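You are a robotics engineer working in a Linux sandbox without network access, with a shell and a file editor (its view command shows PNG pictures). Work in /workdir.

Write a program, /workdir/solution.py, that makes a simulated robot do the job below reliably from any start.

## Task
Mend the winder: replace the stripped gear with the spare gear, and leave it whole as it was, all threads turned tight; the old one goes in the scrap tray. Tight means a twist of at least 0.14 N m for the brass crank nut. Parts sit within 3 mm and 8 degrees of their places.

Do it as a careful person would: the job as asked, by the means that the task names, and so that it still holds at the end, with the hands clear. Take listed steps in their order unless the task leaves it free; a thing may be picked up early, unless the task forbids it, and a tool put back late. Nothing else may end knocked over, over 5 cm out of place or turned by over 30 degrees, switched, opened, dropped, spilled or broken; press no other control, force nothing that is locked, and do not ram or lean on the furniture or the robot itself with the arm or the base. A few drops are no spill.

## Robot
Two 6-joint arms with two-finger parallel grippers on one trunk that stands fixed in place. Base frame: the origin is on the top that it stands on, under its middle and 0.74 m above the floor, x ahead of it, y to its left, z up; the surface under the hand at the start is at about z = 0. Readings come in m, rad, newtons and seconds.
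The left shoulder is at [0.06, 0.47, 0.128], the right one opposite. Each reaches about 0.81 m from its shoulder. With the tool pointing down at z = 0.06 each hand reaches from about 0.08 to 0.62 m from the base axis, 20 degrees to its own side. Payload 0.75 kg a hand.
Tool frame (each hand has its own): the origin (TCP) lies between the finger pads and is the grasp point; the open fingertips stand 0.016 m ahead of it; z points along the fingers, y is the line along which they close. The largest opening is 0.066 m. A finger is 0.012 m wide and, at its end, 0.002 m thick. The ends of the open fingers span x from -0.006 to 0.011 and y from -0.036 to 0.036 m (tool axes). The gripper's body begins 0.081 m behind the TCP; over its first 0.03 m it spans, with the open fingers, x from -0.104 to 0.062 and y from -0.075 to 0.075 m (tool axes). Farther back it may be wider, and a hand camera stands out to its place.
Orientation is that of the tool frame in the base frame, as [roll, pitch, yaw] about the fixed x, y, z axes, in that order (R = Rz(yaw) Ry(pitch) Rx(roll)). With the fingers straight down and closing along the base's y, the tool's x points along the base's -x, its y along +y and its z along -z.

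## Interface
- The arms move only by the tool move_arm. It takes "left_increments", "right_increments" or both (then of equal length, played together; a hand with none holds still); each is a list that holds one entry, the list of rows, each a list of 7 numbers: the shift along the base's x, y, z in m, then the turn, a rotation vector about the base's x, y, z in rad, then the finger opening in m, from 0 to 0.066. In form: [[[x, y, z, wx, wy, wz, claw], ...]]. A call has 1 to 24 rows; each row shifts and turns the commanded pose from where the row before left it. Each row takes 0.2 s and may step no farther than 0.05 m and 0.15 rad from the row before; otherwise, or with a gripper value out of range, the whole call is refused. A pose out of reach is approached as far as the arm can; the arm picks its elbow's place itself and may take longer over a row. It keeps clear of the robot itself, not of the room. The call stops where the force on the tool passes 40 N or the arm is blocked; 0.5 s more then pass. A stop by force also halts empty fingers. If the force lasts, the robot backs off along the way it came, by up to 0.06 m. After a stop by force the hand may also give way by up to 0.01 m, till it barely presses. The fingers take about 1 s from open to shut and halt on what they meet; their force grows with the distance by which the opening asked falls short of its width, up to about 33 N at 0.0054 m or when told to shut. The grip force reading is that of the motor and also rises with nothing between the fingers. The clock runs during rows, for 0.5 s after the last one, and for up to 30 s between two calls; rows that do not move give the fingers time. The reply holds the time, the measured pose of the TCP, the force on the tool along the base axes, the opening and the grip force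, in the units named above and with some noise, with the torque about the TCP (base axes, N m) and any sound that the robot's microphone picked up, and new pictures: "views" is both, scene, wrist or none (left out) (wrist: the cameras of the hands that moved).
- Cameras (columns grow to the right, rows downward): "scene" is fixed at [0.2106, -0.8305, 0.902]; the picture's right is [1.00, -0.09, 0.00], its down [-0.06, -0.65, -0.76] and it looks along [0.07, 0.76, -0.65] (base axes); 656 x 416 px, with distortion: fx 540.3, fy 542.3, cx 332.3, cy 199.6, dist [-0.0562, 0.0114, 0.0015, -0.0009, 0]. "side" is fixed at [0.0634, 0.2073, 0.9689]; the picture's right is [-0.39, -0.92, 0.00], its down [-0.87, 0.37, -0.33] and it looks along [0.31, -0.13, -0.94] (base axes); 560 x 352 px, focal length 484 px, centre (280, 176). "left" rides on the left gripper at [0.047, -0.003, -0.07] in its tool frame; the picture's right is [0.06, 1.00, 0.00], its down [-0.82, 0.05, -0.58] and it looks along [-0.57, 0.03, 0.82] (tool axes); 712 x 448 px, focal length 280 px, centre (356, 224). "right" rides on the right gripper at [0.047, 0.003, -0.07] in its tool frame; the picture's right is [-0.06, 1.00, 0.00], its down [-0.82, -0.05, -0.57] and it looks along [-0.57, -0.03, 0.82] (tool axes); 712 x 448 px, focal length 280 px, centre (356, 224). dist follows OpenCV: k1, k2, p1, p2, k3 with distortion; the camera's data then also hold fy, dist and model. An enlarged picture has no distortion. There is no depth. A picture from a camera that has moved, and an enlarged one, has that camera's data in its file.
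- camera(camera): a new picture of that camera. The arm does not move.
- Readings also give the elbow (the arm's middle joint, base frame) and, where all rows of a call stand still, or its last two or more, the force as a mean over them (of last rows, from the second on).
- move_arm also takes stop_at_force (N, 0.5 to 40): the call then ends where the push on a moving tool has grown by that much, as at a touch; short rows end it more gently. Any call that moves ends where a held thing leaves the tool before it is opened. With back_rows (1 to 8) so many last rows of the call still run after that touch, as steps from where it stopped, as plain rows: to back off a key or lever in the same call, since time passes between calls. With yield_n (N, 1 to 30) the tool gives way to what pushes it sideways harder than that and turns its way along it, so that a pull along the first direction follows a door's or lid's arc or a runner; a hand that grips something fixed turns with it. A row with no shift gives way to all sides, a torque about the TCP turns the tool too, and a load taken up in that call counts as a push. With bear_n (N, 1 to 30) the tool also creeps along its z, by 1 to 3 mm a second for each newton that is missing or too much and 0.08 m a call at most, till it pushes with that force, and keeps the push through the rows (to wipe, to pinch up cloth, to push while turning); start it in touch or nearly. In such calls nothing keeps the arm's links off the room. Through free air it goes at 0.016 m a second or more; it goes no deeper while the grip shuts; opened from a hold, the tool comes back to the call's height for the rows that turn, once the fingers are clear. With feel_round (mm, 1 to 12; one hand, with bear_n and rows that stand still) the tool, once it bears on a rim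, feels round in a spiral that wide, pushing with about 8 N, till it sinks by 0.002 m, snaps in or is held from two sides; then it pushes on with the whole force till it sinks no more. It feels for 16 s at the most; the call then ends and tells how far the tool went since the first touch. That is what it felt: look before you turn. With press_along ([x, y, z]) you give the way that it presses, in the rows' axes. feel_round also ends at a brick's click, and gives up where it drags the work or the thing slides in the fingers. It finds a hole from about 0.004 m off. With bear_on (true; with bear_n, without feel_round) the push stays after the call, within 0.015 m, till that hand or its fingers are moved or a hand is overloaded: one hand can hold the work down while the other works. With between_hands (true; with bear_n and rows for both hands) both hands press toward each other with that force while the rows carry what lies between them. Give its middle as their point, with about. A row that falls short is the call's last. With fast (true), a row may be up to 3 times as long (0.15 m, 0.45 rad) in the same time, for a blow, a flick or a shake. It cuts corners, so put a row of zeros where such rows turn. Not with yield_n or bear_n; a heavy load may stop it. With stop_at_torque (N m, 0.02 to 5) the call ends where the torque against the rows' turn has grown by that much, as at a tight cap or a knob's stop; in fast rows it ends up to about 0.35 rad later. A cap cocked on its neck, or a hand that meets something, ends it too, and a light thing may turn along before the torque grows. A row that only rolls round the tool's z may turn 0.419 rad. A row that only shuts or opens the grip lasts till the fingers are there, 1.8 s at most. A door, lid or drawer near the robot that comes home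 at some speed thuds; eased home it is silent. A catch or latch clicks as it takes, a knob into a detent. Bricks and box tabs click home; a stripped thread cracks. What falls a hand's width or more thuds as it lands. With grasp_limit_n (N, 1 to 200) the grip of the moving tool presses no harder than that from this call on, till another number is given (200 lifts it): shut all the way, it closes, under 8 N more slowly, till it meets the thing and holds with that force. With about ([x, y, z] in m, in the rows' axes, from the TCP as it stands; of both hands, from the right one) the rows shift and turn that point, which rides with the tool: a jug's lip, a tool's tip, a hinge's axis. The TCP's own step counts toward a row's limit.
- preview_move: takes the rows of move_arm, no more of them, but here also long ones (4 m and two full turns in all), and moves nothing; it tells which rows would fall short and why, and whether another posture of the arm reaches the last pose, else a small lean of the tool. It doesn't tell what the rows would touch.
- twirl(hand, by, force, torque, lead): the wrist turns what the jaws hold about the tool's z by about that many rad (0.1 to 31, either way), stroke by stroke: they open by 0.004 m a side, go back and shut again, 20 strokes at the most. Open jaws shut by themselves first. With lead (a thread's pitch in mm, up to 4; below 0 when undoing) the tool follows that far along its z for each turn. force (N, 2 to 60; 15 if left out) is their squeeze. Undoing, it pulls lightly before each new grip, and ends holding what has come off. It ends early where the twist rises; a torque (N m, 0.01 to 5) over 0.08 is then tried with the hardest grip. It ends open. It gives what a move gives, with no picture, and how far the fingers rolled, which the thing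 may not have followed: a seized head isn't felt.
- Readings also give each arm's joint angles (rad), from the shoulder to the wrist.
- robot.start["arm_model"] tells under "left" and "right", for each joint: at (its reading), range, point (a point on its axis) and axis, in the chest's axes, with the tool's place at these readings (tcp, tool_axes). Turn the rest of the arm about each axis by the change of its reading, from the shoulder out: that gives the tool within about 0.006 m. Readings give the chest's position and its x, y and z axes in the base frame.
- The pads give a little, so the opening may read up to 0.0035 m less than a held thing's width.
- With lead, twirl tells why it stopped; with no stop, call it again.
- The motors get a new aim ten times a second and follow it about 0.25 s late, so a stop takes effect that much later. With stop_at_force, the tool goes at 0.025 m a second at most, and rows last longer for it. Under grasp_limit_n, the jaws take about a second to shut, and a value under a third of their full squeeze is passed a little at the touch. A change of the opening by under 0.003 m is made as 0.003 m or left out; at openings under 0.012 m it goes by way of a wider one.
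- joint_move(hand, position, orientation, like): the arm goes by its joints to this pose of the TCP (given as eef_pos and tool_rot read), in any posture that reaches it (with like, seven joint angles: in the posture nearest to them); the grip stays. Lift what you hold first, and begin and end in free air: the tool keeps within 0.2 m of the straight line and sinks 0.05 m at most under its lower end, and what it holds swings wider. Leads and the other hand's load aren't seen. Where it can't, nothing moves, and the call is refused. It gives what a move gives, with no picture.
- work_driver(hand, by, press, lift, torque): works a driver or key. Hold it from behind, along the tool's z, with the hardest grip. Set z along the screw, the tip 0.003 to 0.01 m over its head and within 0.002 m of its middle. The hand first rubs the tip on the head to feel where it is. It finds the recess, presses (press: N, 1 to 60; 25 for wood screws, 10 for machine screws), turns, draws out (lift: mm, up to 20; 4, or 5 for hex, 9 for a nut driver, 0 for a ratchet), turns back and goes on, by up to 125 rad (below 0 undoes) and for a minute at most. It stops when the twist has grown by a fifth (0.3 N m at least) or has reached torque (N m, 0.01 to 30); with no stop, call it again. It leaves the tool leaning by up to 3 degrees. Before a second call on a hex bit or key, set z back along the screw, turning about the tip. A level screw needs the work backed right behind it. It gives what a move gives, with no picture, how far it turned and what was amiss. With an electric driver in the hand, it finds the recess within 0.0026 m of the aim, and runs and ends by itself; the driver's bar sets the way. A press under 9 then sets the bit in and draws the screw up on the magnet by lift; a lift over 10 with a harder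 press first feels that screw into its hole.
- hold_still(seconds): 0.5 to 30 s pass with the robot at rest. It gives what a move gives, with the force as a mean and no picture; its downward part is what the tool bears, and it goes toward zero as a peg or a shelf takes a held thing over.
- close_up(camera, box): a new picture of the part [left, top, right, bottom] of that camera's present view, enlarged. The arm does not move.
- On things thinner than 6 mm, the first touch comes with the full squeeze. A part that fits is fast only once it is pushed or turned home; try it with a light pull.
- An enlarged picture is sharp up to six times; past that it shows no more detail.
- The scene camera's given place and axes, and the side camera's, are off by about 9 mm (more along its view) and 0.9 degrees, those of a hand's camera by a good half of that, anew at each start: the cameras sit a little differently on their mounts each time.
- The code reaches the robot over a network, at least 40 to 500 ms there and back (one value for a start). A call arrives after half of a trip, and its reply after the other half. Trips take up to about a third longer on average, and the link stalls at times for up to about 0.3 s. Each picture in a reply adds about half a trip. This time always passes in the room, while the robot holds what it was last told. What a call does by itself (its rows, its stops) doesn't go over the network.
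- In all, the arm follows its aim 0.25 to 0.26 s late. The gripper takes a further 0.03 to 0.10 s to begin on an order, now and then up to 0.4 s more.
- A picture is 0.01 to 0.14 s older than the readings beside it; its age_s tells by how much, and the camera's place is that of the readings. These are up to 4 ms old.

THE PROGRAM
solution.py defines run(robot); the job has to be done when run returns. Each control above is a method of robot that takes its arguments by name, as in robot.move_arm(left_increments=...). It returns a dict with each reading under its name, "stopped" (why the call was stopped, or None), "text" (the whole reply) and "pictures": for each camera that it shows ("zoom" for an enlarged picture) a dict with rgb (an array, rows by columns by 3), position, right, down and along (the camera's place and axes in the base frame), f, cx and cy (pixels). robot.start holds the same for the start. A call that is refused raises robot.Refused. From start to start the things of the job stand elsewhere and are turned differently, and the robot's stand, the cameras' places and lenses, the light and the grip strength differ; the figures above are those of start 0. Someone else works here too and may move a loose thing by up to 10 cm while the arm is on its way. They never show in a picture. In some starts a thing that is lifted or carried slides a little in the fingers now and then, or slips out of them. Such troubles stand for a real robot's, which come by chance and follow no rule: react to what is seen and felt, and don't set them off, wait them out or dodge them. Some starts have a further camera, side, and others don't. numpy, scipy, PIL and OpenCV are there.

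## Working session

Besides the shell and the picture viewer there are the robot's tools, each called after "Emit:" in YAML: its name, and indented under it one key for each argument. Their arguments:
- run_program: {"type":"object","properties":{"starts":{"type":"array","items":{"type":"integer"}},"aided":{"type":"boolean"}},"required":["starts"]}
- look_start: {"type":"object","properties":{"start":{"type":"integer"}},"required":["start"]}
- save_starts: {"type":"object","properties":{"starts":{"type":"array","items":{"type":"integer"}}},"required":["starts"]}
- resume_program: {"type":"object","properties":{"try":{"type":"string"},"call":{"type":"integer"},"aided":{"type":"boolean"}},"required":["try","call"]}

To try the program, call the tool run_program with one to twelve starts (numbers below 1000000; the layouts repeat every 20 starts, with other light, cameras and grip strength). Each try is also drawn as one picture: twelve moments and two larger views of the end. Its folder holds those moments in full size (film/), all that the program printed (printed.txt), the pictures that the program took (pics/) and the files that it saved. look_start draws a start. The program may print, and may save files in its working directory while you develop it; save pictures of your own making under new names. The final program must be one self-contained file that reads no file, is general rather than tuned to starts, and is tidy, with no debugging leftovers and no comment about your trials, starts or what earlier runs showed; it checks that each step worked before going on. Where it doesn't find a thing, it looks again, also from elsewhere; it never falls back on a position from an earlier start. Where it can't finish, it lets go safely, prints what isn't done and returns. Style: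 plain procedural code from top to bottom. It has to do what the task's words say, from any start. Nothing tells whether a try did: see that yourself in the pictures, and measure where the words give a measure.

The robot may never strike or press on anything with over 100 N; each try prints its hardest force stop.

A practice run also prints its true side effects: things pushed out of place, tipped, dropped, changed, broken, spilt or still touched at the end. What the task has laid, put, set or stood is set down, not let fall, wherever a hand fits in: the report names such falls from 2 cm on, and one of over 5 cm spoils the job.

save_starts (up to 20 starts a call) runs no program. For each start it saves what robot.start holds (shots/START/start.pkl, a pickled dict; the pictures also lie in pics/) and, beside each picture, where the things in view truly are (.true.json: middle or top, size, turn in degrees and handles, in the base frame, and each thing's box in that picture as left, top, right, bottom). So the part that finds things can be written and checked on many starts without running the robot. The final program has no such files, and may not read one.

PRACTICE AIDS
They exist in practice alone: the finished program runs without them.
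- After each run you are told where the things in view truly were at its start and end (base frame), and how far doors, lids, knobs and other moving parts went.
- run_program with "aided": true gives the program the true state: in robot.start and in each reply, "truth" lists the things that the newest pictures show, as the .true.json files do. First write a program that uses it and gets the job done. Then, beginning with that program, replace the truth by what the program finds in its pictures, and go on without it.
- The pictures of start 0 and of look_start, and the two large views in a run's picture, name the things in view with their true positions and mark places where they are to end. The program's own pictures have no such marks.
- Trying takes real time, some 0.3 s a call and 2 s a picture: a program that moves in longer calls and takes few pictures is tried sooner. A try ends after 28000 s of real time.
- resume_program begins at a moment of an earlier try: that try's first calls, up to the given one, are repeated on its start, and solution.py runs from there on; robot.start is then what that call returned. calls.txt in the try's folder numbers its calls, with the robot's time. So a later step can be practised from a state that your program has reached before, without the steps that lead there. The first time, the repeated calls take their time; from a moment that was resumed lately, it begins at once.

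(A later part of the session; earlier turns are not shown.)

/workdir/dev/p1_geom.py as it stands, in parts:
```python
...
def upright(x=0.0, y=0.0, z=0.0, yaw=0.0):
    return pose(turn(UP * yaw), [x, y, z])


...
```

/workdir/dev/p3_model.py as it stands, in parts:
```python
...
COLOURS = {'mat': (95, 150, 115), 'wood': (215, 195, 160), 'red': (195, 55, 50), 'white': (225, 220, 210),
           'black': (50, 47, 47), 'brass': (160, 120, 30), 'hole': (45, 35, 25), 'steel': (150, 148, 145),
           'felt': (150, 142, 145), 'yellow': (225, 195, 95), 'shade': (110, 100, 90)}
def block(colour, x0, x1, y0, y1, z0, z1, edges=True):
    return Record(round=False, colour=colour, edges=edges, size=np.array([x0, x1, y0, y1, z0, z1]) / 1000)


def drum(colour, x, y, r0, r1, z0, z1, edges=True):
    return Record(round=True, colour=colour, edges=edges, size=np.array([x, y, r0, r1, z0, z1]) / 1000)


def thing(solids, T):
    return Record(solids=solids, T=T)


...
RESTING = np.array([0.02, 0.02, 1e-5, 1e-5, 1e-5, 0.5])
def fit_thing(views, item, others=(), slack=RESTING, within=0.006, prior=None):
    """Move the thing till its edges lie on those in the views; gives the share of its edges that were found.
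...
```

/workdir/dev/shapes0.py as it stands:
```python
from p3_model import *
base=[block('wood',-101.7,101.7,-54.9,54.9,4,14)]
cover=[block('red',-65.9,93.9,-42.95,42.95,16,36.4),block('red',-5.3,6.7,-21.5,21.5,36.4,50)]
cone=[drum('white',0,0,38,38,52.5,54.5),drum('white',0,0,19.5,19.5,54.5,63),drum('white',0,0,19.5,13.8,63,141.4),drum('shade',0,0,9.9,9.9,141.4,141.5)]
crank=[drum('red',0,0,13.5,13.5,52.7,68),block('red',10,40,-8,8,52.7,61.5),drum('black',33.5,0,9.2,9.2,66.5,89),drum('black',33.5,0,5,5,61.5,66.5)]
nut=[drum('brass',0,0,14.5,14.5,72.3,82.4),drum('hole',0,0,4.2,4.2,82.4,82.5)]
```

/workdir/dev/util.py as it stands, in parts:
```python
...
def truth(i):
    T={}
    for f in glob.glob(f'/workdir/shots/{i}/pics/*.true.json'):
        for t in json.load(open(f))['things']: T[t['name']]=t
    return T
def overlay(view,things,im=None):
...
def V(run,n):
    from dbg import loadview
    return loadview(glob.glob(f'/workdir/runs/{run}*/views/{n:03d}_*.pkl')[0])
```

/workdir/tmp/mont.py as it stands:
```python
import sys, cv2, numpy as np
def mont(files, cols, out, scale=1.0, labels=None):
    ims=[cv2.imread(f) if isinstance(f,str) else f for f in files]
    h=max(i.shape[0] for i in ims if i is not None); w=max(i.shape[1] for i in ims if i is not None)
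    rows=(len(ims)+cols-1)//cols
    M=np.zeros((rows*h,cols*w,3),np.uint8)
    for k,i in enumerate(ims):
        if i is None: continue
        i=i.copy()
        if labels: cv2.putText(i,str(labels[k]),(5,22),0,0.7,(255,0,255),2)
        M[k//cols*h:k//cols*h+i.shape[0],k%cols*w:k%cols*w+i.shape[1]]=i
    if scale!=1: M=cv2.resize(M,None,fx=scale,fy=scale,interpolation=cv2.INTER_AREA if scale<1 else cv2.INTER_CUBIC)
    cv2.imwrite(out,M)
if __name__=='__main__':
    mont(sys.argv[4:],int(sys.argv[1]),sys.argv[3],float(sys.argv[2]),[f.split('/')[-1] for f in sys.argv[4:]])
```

View /workdir/tmp/m2.png

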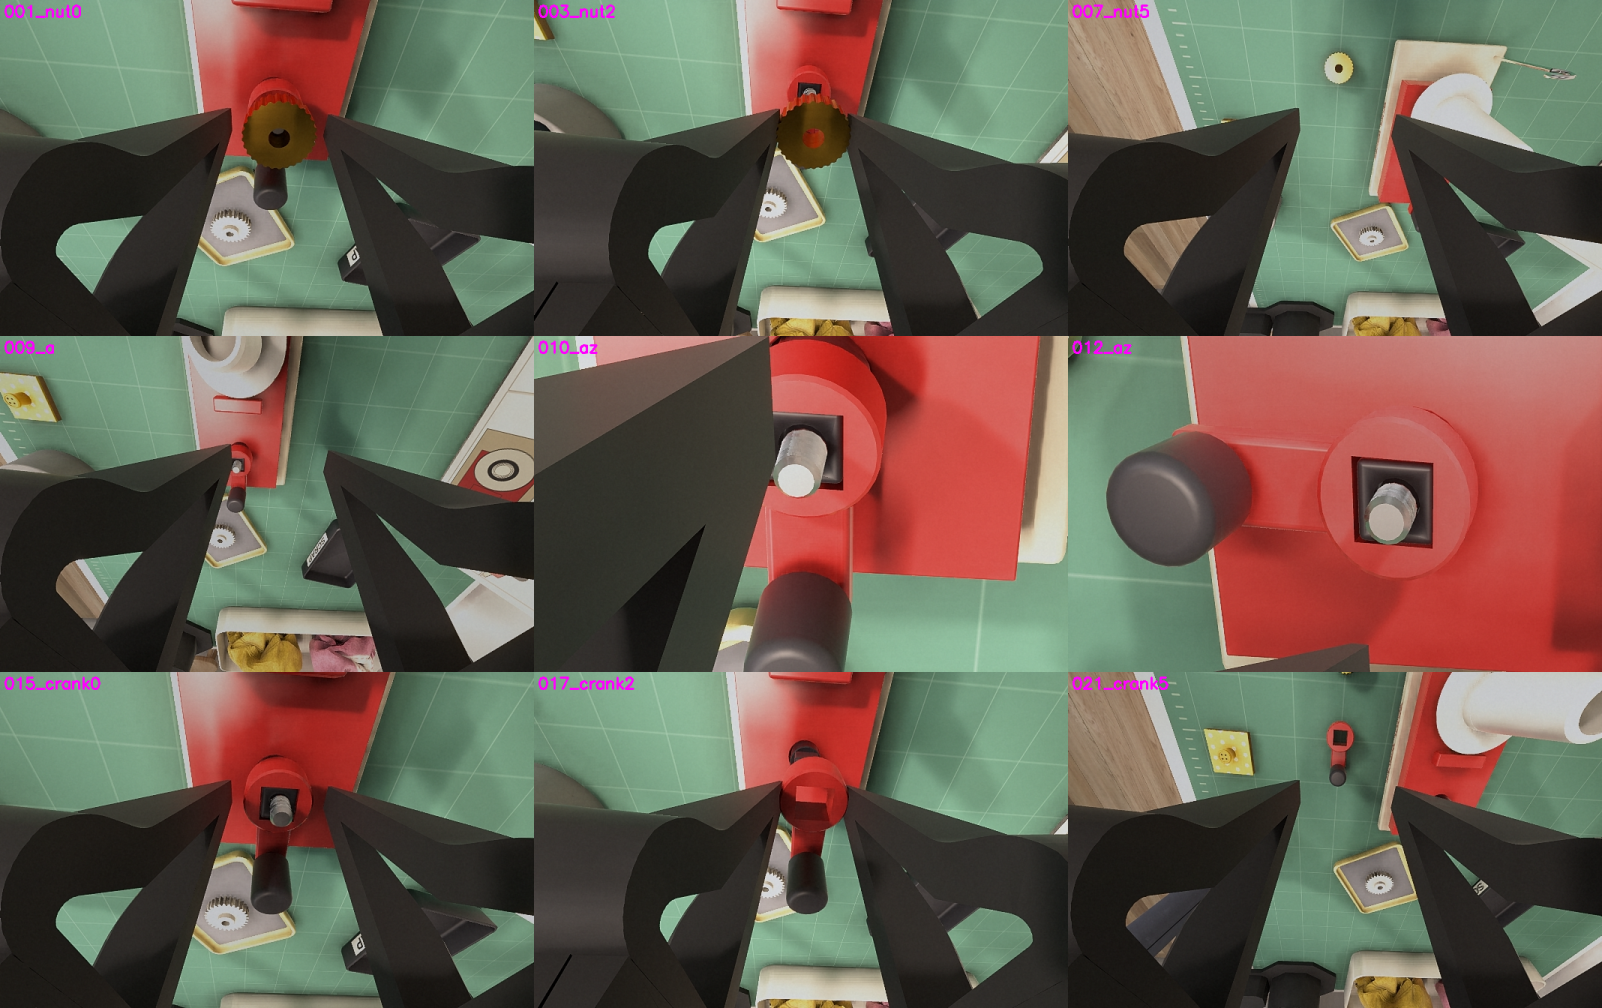

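View /workdir/tmp/m3.png

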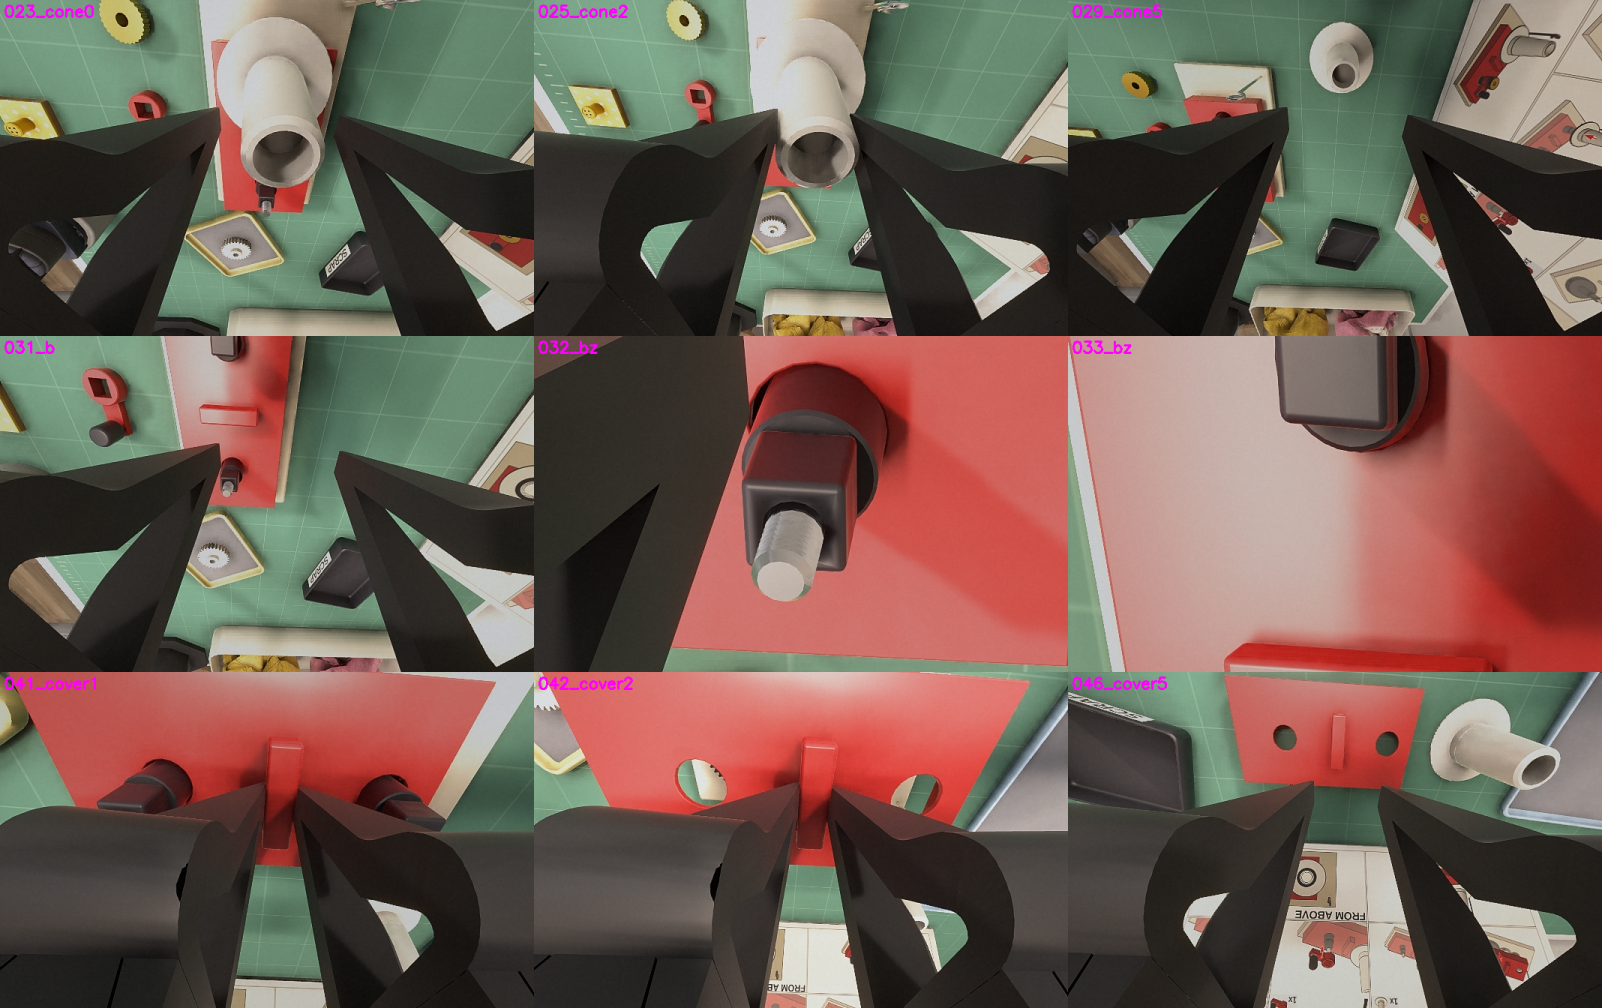

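View /workdir/tmp/m1.png

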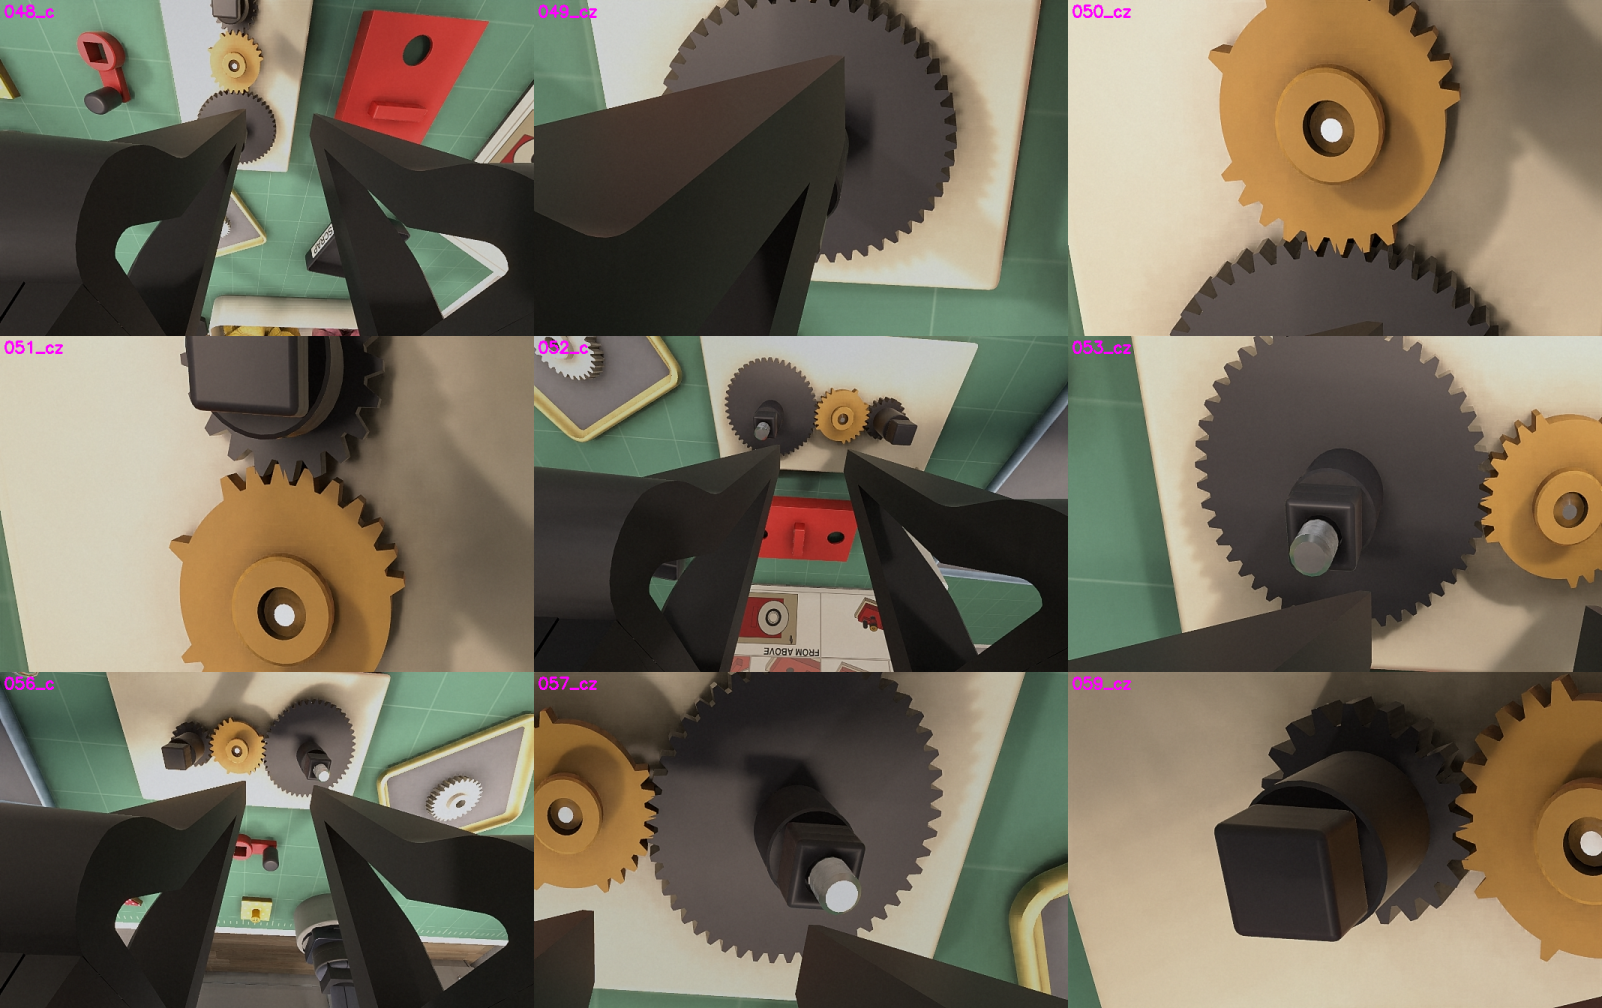

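```bash
cd /workdir/dev; python3 - <<'E'
from util import *
for i in range(20):
    T=truth(i)
    print(i,{k.split()[-1]+str(len(k)):T[k].get('turn_deg',T[k].get('turn')) for k in T if any(s in k for s in('crank','cone','cover','base','gear','tray'))})
print(truth(14))
E
cat an15.py
```

```text
0 {'base16': None, 'gear16': None, 'gear10': None, 'cover14': None, 'cone18': None, 'crank9': None, 'nut15': None, 'tray9': None, 'tray18': None, 'tray10': None}
1 {'base16': None, 'gear16': None, 'gear10': None, 'cover14': None, 'cone18': None, 'crank9': None, 'nut15': None, 'tray10': None, 'tray18': None, 'tray9': None}
2 {'base16': None, 'gear16': None, 'gear10': None, 'cover14': None, 'cone18': None, 'crank9': None, 'nut15': None, 'tray18': None, 'tray10': None, 'tray9': None}
3 {'base16': None, 'gear16': None, 'gear10': None, 'cover14': None, 'cone18': None, 'crank9': None, 'nut15': None, 'tray18': None, 'tray10': None, 'tray9': None}
4 {'base16': None, 'gear16': None, 'gear10': None, 'cover14': None, 'cone18': None, 'crank9': None, 'nut15': None, 'tray10': None, 'tray18': None, 'tray9': None}
5 {'base16': None, 'gear16': None, 'gear10': None, 'cover14': None, 'cone18': None, 'crank9': None, 'nut15': None, 'tray9': None, 'tray18': None, 'tray10': None}
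6 {'base16': None, 'gear16': None, 'gear10': None, 'cover14': None, 'cone18': None, 'crank9': None, 'nut15': None, 'tray18': None, 'tray10': None, 'tray9': None}
7 {'base16': None, 'gear16': None, 'gear10': None, 'cover14': None, 'cone18': None, 'crank9': None, 'nut15': None, 'tray10': None, 'tray18': None, 'tray9': None}
8 {'base16': None, 'gear16': None, 'gear10': None, 'cover14': None, 'cone18': None, 'crank9': None, 'nut15': None, 'tray9': None}
9 {'base16': None, 'gear16': None, 'gear10': None, 'cover14': None, 'cone18': None, 'crank9': None, 'nut15': None, 'tray10': None, 'tray18': None, 'tray9': None}
10 {'base16': None, 'gear16': None, 'gear10': None, 'cover14': None, 'cone18': None, 'crank9': None, 'nut15': None, 'tray18': None, 'tray10': None, 'tray9': None}
11 {'base16': None, 'gear16': None, 'gear10': None, 'cover14': None, 'cone18': None, 'crank9': None, 'nut15': None, 'tray10': None, 'tray18': None, 'tray9': None}
12 {'base16': None, 'gear16': None, 'gear10': None, 'cover14': None, 'cone18': None, 'crank9': None, 'nut15': None, 'tray18': None, 'tray10': None, 'tray9': None}
13 {'base16': None, 'gear16': None, 'gear10': None, 'cover14': None, 'cone18': None, 'crank9': None, 'nut15': None, 'tray18': None, 'tray10': None, 'tray9': None}
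14 {'base16': None, 'gear16': None, 'gear10': None, 'cover14': None, 'cone18': None, 'crank9': None, 'nut15': None, 'tray9': None}
15 {'base16': None, 'gear16': None, 'gear10': None, 'cover14': None, 'cone18': None, 'crank9': None, 'nut15': None, 'tray18': None, 'tray10': None, 'tray9': None}
16 {'base16': None, 'gear16': None, 'gear10': None, 'cover14': None, 'cone18': None, 'crank9': None, 'nut15': None, 'tray10': None, 'tray18': None, 'tray9': None}
17 {'base16': None, 'gear16': None, 'gear10': None, 'cover14': None, 'cone18': None, 'crank9': None, 'nut15': None, 'tray18': None, 'tray10': None, 'tray9': None}
18 {'base16': None, 'gear16': None, 'gear10': None, 'cover14': None, 'cone18': None, 'crank9': None, 'nut15': None, 'tray10': None, 'tray18': None, 'tray9': None}
19 {'base16': None, 'gear16': None, 'gear10': None, 'cover14': None, 'cone18': None, 'crank9': None, 'nut15': None, 'tray10': None, 'tray9': None, 'tray18': None}
{'wool winder base': {'name': 'wool winder base', 'centre': [0.24, 0.133, 0.05], 'size': [0.204, 0.11, 0.1], 'yaw': -90.0, 'tilt': 0, 'foot_top_z': [0.0, 0.1], 'box': [106, 0, 295, 81]}, 'large black gear': {'name': 'large black gear', 'centre': [0.24, 0.083, 0.042], 'size': [0.071, 0.071, 0.052], 'yaw': -90.0, 'tilt': 0, 'foot_top_z': [0.016, 0.068], 'box': [139, 0, 151, 22]}, 'spare gear': {'name': 'spare gear', 'centre': [0.208, -0.076, 0.013], 'size': [0.042, 0.042, 0.016], 'yaw': -61.0, 'tilt': 0, 'foot_top_z': [0.005, 0.021]}, 'red gear cover': {'name': 'red gear cover', 'centre': [0.24, 0.119, 0.033], 'size': [0.16, 0.086, 0.034], 'yaw': -90.0, 'tilt': 0, 'foot_top_z': [0.016, 0.05], 'box': [99, 0, 263, 62]}, 'white winding cone': {'name': 'white winding cone', 'centre': [0.24, 0.177, 0.097], 'size': [0.075, 0.075, 0.09], 'yaw': -90.0,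 'tilt': 0, 'foot_top_z': [0.052, 0.142], 'box': [164, 0, 264, 58]}, 'red crank': {'name': 'red crank', 'centre': [0.24, 0.067, 0.071], 'size': [0.058, 0.027, 0.038], 'yaw': -90.0, 'tilt': 2, 'foot_top_z': [0.051, 0.091], 'box': [52, 0, 145, 26]}, 'brass crank nut': {'name': 'brass crank nut', 'centre': [0.24, 0.083, 0.076], 'size': [0.029, 0.029, 0.014], 'yaw': -90.0, 'tilt': 0, 'foot_top_z': [0.069, 0.083], 'box': [90, 0, 134, 27]}, 'winder scrap': {'name': 'winder scrap', 'top': [0.415, -0.106, 0.004], 'size': [0.124, 0.094], 'yaw': -105.0}, 'yellow t-shirt': {'name': 'yellow t-shirt', 'centre': [0.3, -0.43, 0.04], 'corners': [[0.206, -0.401, 0.007], [0.341, -0.515, 0.009], [0.395, -0.436, 0.043], [0.28, -0.325, 0.007]], 'top_z': 0.126, 'own_corners': [[0.287, -0.46, 0.012], [0.296, -0.402, 0.007], [0.271, -0.344, 0.006], [0.354, -0.48, 0.006]], 'lies_open': 0.17, 'neck': [0.304, -0.387, 0.051]}, 'cream sewing basket': {'name': 'cream sewing basket', 'centre': [0.402, -0.422, 0.028], 'size': [0.244, 0.424, 0.055], 'yaw': -90.0, 'tilt': 0, 'foot_top_z': [0.0, 0.055]}, 'pink t-shirt': {'name': 'pink t-shirt', 'centre': [0.503, -0.425, 0.037], 'corners': [[0.413, -0.419, 0.04], [0.543, -0.528, 0.01], [0.603, -0.377, 0.006], [0.48, -0.316, 0.011]], 'top_z': 0.109, 'own_corners': [[0.459, -0.426, 0.006], [0.504, -0.439, 0.006], [0.553, -0.503, 0.006], [0.495, -0.322, 0.009]], 'lies_open': 0.2, 'neck': [0.553, -0.396, 0.007]}, 'blue tray': {'name': 'blue tray', 'centre': [0.314, 0.448, 0.007], 'size': [0.26, 0.3, 0.013], 'yaw': -95.0, 'tilt': 0, 'foot_top_z': [0.0, 0.013], 'box': [349, 0, 600, 199]}, 'wool winder leaflet': {'name': 'wool winder leaflet', 'centre': [0.607, 0.155, 0.133], 'size': [0.42, 0.193, 0.265], 'yaw': -90.0, 'tilt': 0, 'foot_top_z': [0.0, 0.265], 'box':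 [78, 213, 391, 430]}}
from shapes0 import *
from util import *; from dbg import *
COLOURS.update(amber=(220,165,85),gear=(75,68,72))
W=pickle.load(open('W18.pkl','rb'))
base=[block('wood',-102.1,102.1,-55.1,55.1,4,13.4)]
def S(s,*i): return [(s,k,1) for k in i]
def SQ(s): return [(s,0,-1),(s,1,1),(s,2,-1),(s,3,1)]
def shank(top): return [drum('black',0,0,9.5,9.5,26,52),block('black',-6,6,-6,6,52,top)]
big=shank(67); pin=[drum('steel',0,0,4,4,67,78),drum('steel',0,0,4,3,78,79.5)]; small=shank(66)
cv=[block('red',-65.9,93.9,-42.95,42.95,16,36.4),block('red',-5.3,6.7,-21.5,21.5,36.4,50),drum('black',50,0,10.3,10.3,36.4,36.45),drum('black',-44,0,10.3,10.3,36.4,36.45)]
B=thing(base,W); C=thing(cv,W); A=thing(big+pin,W@upright(0.05)); D=thing(small,W@upright(-0.044))
vs=[V('018',n) for n in range(31,40)]
print(fit_thing(vs[::3],B,[C,A,D]),gap(B.T,W)*1e3); W=B.T
print(fit_thing(vs[::3],C,[B,A,D]),(inv(W)@C.T)[:3,3]*1e3,np.degrees(yaw_of(inv(W)@C.T)))
zs=[v for i,v in enumerate(vs) if i%3]
fit_sizes([(v,[A,D,C]) for v in zs],[('ax',A,0),('ay',A,1),('aw',A,5),('dx',D,0),('dy',D,1),('dw',D,5),('R',S(big[0],2,3)+S(small[0],2,3)),('sh',S(big[0],5)+S(big[1],4)),('sh2',S(small[0],5)+S(small[1],4)),('sq',SQ(big[1])),('sq2',SQ(small[1])),('top',S(big[1],5)+S(pin[0],4)),('top2',S(small[1],5)),('pr',S(pin[0],2,3)+S(pin[1],2)),('pz',S(pin[0],5)+S(pin[1],4)),('hole',S(cv[2],2,3)+S(cv[3],2,3))])
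for t in (A,D): print((inv(W)@t.T)[:3,3]*1e3,np.degrees(yaw_of(inv(W)@t.T)))
mont([overlay(v,[A,D,C]) for v in zs],3,'/workdir/tmp/m1.png',0.7)
# parked cover
cv2_=[block('red',-65.9,93.9,-42.95,42.95,16,36.4),block('red',-5.3,6.7,-21.5,21.5,36.4,50),drum('hole',50,0,10.3,10.3,36.4,36.45),drum('hole',-44,0,10.3,10.3,36.4,36.45)]
C=thing(cv2_,upright(0.383,0.110,-0.016,-np.pi/2)); vs=[V('018',n) for n in (45,46,47,48,52)]
print(fit_thing(vs,C,within=0.008),C.T[:3,3])
fit_sizes([(v,[C]) for v in vs],[('ax',C,0),('ay',C,1),('aw',C,5),('x0',S(cv2_[0],0)),('x1',S(cv2_[0],1)),('y',[(cv2_[0],2,-1),(cv2_[0],3,1)]),('top',S(cv2_[0],5)+S(cv2_[2],4,5)+S(cv2_[3],4,5)),('h2',S(cv2_[3],0)),('hr',S(cv2_[2],2,3)),('hr2',S(cv2_[3],2,3))])
```

```bash
cd /workdir/dev; python3 - <<'E'
from util import *
for i in range(20):
    T=truth(i)
    print(i,[(T[k]['yaw'],T[k].get('tilt')) for k in ('wool winder base','large black gear','red gear cover','white winding cone','red crank','brass crank nut','spare gear')],T['red crank']['foot_top_z'],T['white winding cone']['foot_top_z'])
E
python3 - <<'E'
import sys; sys.path.insert(0,'/workdir/dev')
from util import *
mont([V('018',n).rgb[...,::-1] for n in (4,8,18,22,26,30,43,47)],2,'/workdir/tmp/m1.png',0.9)
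E
```

```text
0 [(-68.0, 0), (-68.0, 0), (-68.0, 0), (-68.0, 0), (-68.0, 2), (-68.0, 0), (-105.0, 0)] [0.051, 0.091] [0.052, 0.142]
1 [(-111.0, 0), (-111.0, 0), (-111.0, 0), (-111.0, 0), (-110.0, 2), (-111.0, 0), (-72.0, 0)] [0.051, 0.091] [0.052, 0.142]
2 [(-87.0, 0), (-87.0, 0), (-87.0, 0), (-87.0, 0), (-87.0, 2), (-87.0, 0), (-88.0, 0)] [0.051, 0.091] [0.052, 0.142]
3 [(-59.0, 0), (-59.0, 0), (-59.0, 0), (-59.0, 0), (-59.0, 2), (-59.0, 0), (-128.0, 0)] [0.051, 0.091] [0.052, 0.142]
4 [(-102.0, 0), (-102.0, 0), (-102.0, 0), (-102.0, 0), (-102.0, 2), (-102.0, 0), (-65.0, 0)] [0.051, 0.091] [0.052, 0.142]
5 [(-100.0, 0), (-100.0, 0), (-100.0, 0), (-100.0, 0), (-100.0, 2), (-100.0, 0), (-90.0, 0)] [0.051, 0.091] [0.052, 0.142]
6 [(-131.0, 0), (-131.0, 0), (-131.0, 0), (-131.0, 0), (-131.0, 2), (-131.0, 0), (-72.0, 0)] [0.051, 0.091] [0.052, 0.142]
7 [(-135.0, 0), (-135.0, 0), (-135.0, 0), (-135.0, 0), (-135.0, 2), (-135.0, 0), (-98.0, 0)] [0.051, 0.091] [0.052, 0.142]
8 [(-114.0, 0), (-114.0, 0), (-114.0, 0), (-114.0, 0), (-114.0, 2), (-114.0, 0), (-100.0, 0)] [0.051, 0.091] [0.052, 0.142]
9 [(-78.0, 0), (-78.0, 0), (-78.0, 0), (-78.0, 0), (-78.0, 2), (-78.0, 0), (-128.0, 0)] [0.051, 0.091] [0.052, 0.142]
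10 [(-126.0, 0), (-126.0, 0), (-126.0, 0), (-126.0, 0), (-126.0, 2), (-126.0, 0), (-81.0, 0)] [0.051, 0.091] [0.052, 0.142]
11 [(-93.0, 0), (-93.0, 0), (-93.0, 0), (-93.0, 0), (-93.0, 2), (-93.0, 0), (-107.0, 0)] [0.051, 0.091] [0.052, 0.142]
12 [(-96.0, 0), (-96.0, 0), (-96.0, 0), (-96.0, 0), (-96.0, 2), (-96.0, 0), (-98.0, 0)] [0.051, 0.091] [0.052, 0.142]
13 [(-78.0, 0), (-78.0, 0), (-78.0, 0), (-78.0, 0), (-78.0, 2), (-78.0, 0), (-64.0, 0)] [0.051, 0.091] [0.052, 0.142]
14 [(-90.0, 0), (-90.0, 0), (-90.0, 0), (-90.0, 0), (-90.0, 2), (-90.0, 0), (-61.0, 0)] [0.051, 0.091] [0.052, 0.142]
15 [(-137.0, 0), (-137.0, 0), (-137.0, 0), (-137.0, 0), (-137.0, 2), (-137.0, 0), (-92.0, 0)] [0.051, 0.091] [0.052, 0.142]
16 [(-126.0, 0), (-126.0, 0), (-126.0, 0), (-126.0, 0), (-126.0, 2), (-126.0, 0), (-99.0, 0)] [0.051, 0.091] [0.052, 0.142]
17 [(-77.0, 0), (-77.0, 0), (-77.0, 0), (-77.0, 0), (-77.0, 2), (-77.0, 0), (-99.0, 0)] [0.051, 0.091] [0.052, 0.142]
18 [(-84.0, 0), (-84.0, 0), (-84.0, 0), (-84.0, 0), (-84.0, 2), (-84.0, 0), (-104.0, 0)] [0.051, 0.091] [0.052, 0.142]
19 [(-68.0, 0), (-68.0, 0), (-68.0, 0), (-68.0, 0), (-68.0, 2), (-68.0, 0), (-102.0, 0)] [0.051, 0.091] [0.052, 0.142]
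```

View /workdir/tmp/m1.png

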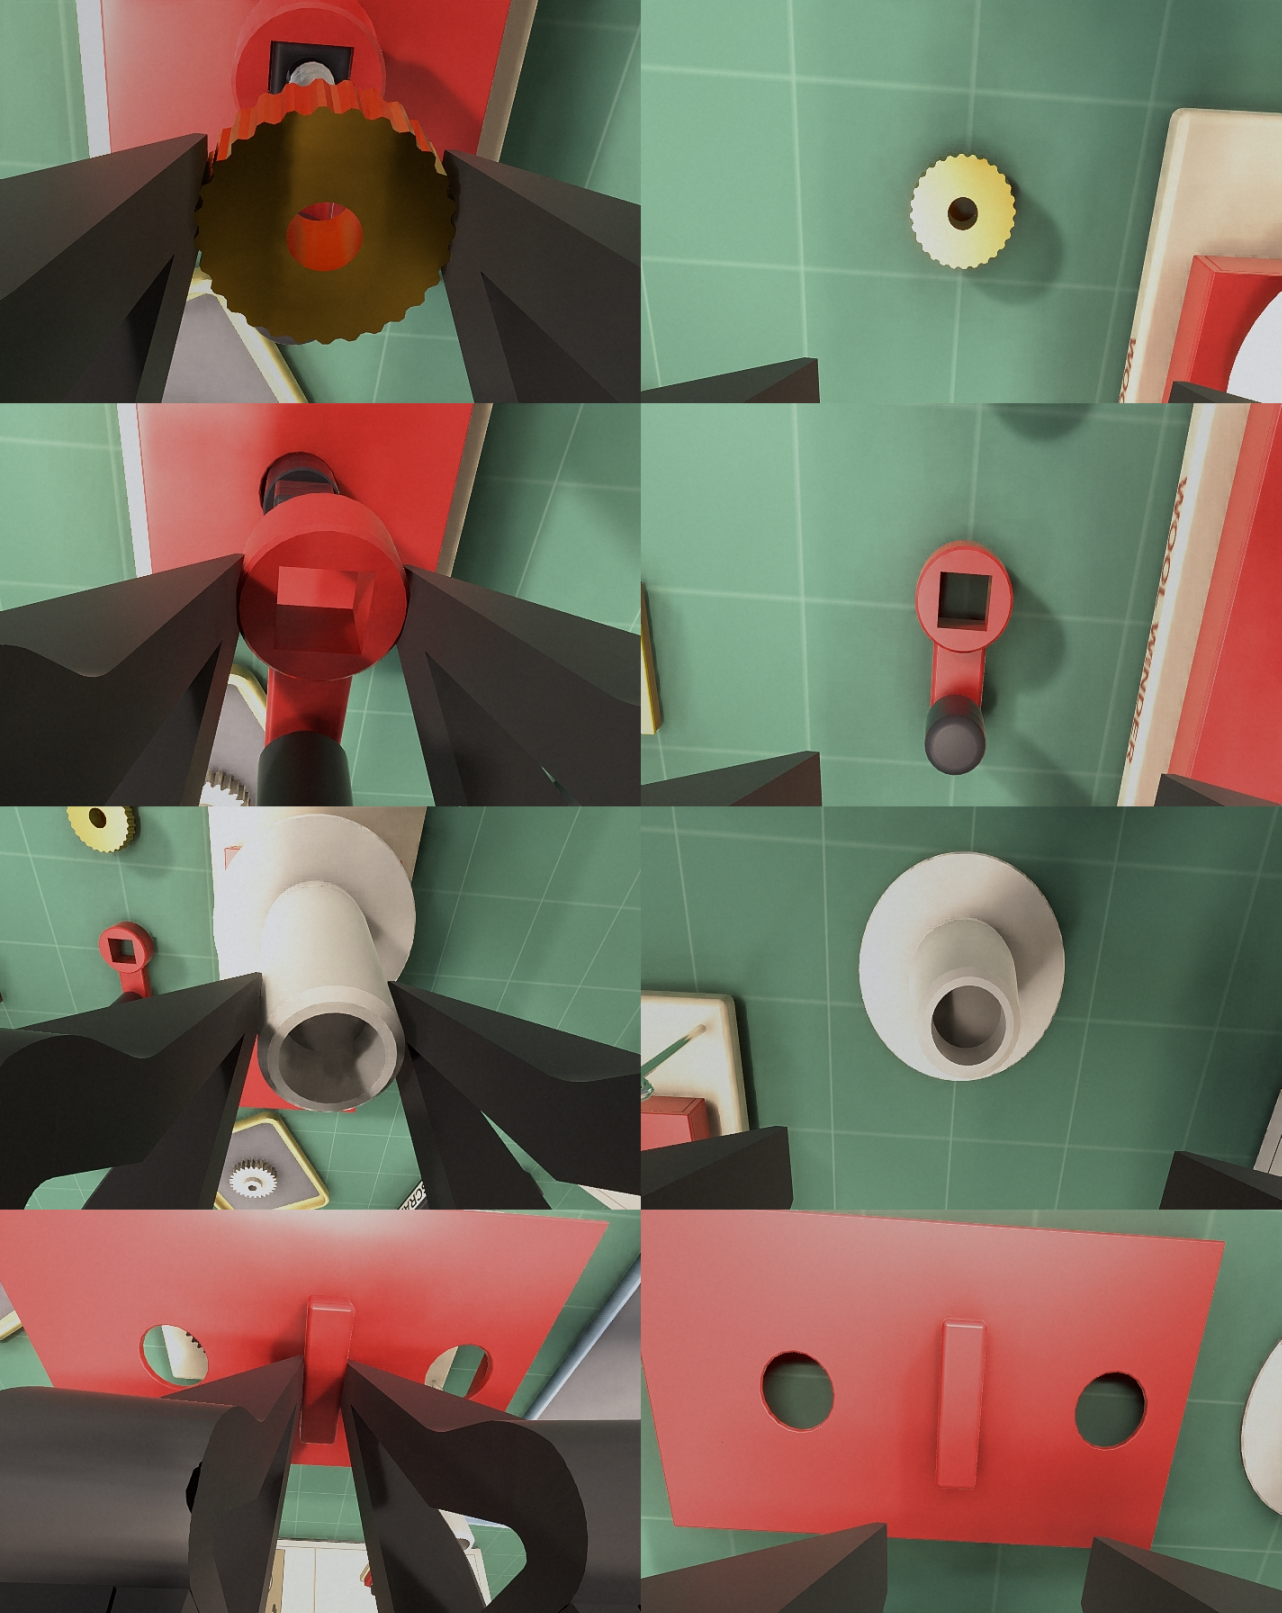

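```bash
cd /workdir/dev; cat > shapes1.py <<'E'
from p3_model import *
COLOURS.update(amber=(220,165,85),gear=(75,68,72))
BASE=[block('wood',-102.1,102.1,-55.1,55.1,4,13.4)]
COVER=[block('red',-65.8,94.2,-43,43,0,20.3),block('red',-5.3,6.7,-21.5,21.5,20.3,34),drum('black',50,0,10.7,10.7,20.3,20.35),drum('black',-43.6,0,10.7,10.7,20.3,20.35)]
CONE=[drum('white',0,0,38,38,0.3,2.5),drum('white',0,0,19.5,19.5,2.5,11),drum('white',0,0,19.5,13.8,11,89.2),drum('shade',0,0,9.9,9.9,89.2,89.3)]
CRANK=[drum('red',0,0,13.5,13.5,0.2,15.5),block('red',10,40,-8,8,0.2,9),drum('black',33.5,0,9.2,9.2,14,36.5),drum('black',33.5,0,5,5,9,14),block('black',-7,7,-7,7,15.5,15.55)]
NUT=[drum('brass',0,0,14.5,14.5,3.3,13.4),drum('hole',0,0,4.2,4.2,13.4,13.5)]
def shank(top): return [drum('black',0,0,10,10,26,51.5),block('black',-6.7,6.7,-6.7,6.7,51.5,top)]
E
cat > an16.py <<'E'
from shapes1 import *
from util import *; from dbg import *
for name,sol,T,ns in (('nut',NUT,upright(.129,.201),(7,8,23,25,29)),('crank',CRANK,upright(.129,.132,0,-np.pi/2),(21,22,23,25,31,48)),('cone',CONE,upright(.380,.243),(29,30,46)),('cover',COVER,upright(.382,.112,0,-np.pi/2),(46,47,48,52))):
    vs=[V('018',n) for n in ns]; t=thing(sol,T)
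    sl=RESTING.copy()
    if name=='crank': sl[2:5]=0.002,0.1,0.1
    print(name,fit_thing(vs,t,slack=sl),t.T[:3,3]*1e3,np.degrees(Rotation.from_matrix(t.T[:3,:3]).as_euler('xyz')))
    for v in vs:
        u=thing(sol,t.T); s=fit_thing([v],u); print('   ',round(s,2),gap(u.T,t.T)*1e3)
    pickle.dump(t.T,open(f'/workdir/tmp/{name}18.pkl','wb'))
    cv2.imwrite(f'/workdir/tmp/o_{name}.png',overlay(vs[1],[t]))
mont([f'/workdir/tmp/o_{n}.png' for n in ('nut','crank','cone','cover')],2,'/workdir/tmp/m1.png')
E
python3 an16.py
```

```text
nut 0.5962438889577744 [130.05 198.92   0.  ] [-0.  0. -0.]
    0.49 [ 0.27  0.19  0.    0.    0.   -0.  ]
    0.41 [ 0.36 -0.26  0.   -0.   -0.    0.  ]
    0.85 [-0.47 -0.02  0.   -0.    0.    0.  ]
    0.77 [-0.1   0.21  0.   -0.   -0.    0.  ]
    0.93 [-0.46 -0.33  0.   -0.    0.    0.  ]
crank 0.7711098161137275 [129.68 132.96   0.45] [ -0.56   2.13 -89.78]
    0.93 [  0.12  -0.03   0.    -0.    -0.   -11.61]
    0.63 [-0.07 -0.1   0.    0.   -0.    3.17]
    0.96 [  0.13   0.41   0.    -0.    -0.   -13.17]
    0.87 [  0.14   0.24   0.    -0.     0.   -24.63]
    0.8 [  0.05   0.     0.     0.     0.   -15.1 ]
    0.79 [  0.21   0.01   0.     0.     0.   -14.4 ]
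cone 0.9185022026431718 [380.85 240.54  -0.  ] [-0.  0. -0.]
    0.99 [-0.   -0.07 -0.   -0.    0.    0.  ]
    0.92 [ 0.01 -0.   -0.    0.    0.   -0.  ]
    0.88 [ 0.1  0.7 -0.  -0.  -0.   0. ]
cover 0.9468479604449939 [382.63 110.75   0.  ] [  0.    -0.   -89.89]
    0.99 [-0.12 -0.08  0.   -0.   -0.    0.11]
    0.9 [-0.   -0.01  0.   -0.   -0.    0.27]
    0.96 [ 0.35  0.09 -0.   -0.    0.    0.22]
    0.98 [ 0.28 -0.06  0.    0.   -0.    0.47]
```

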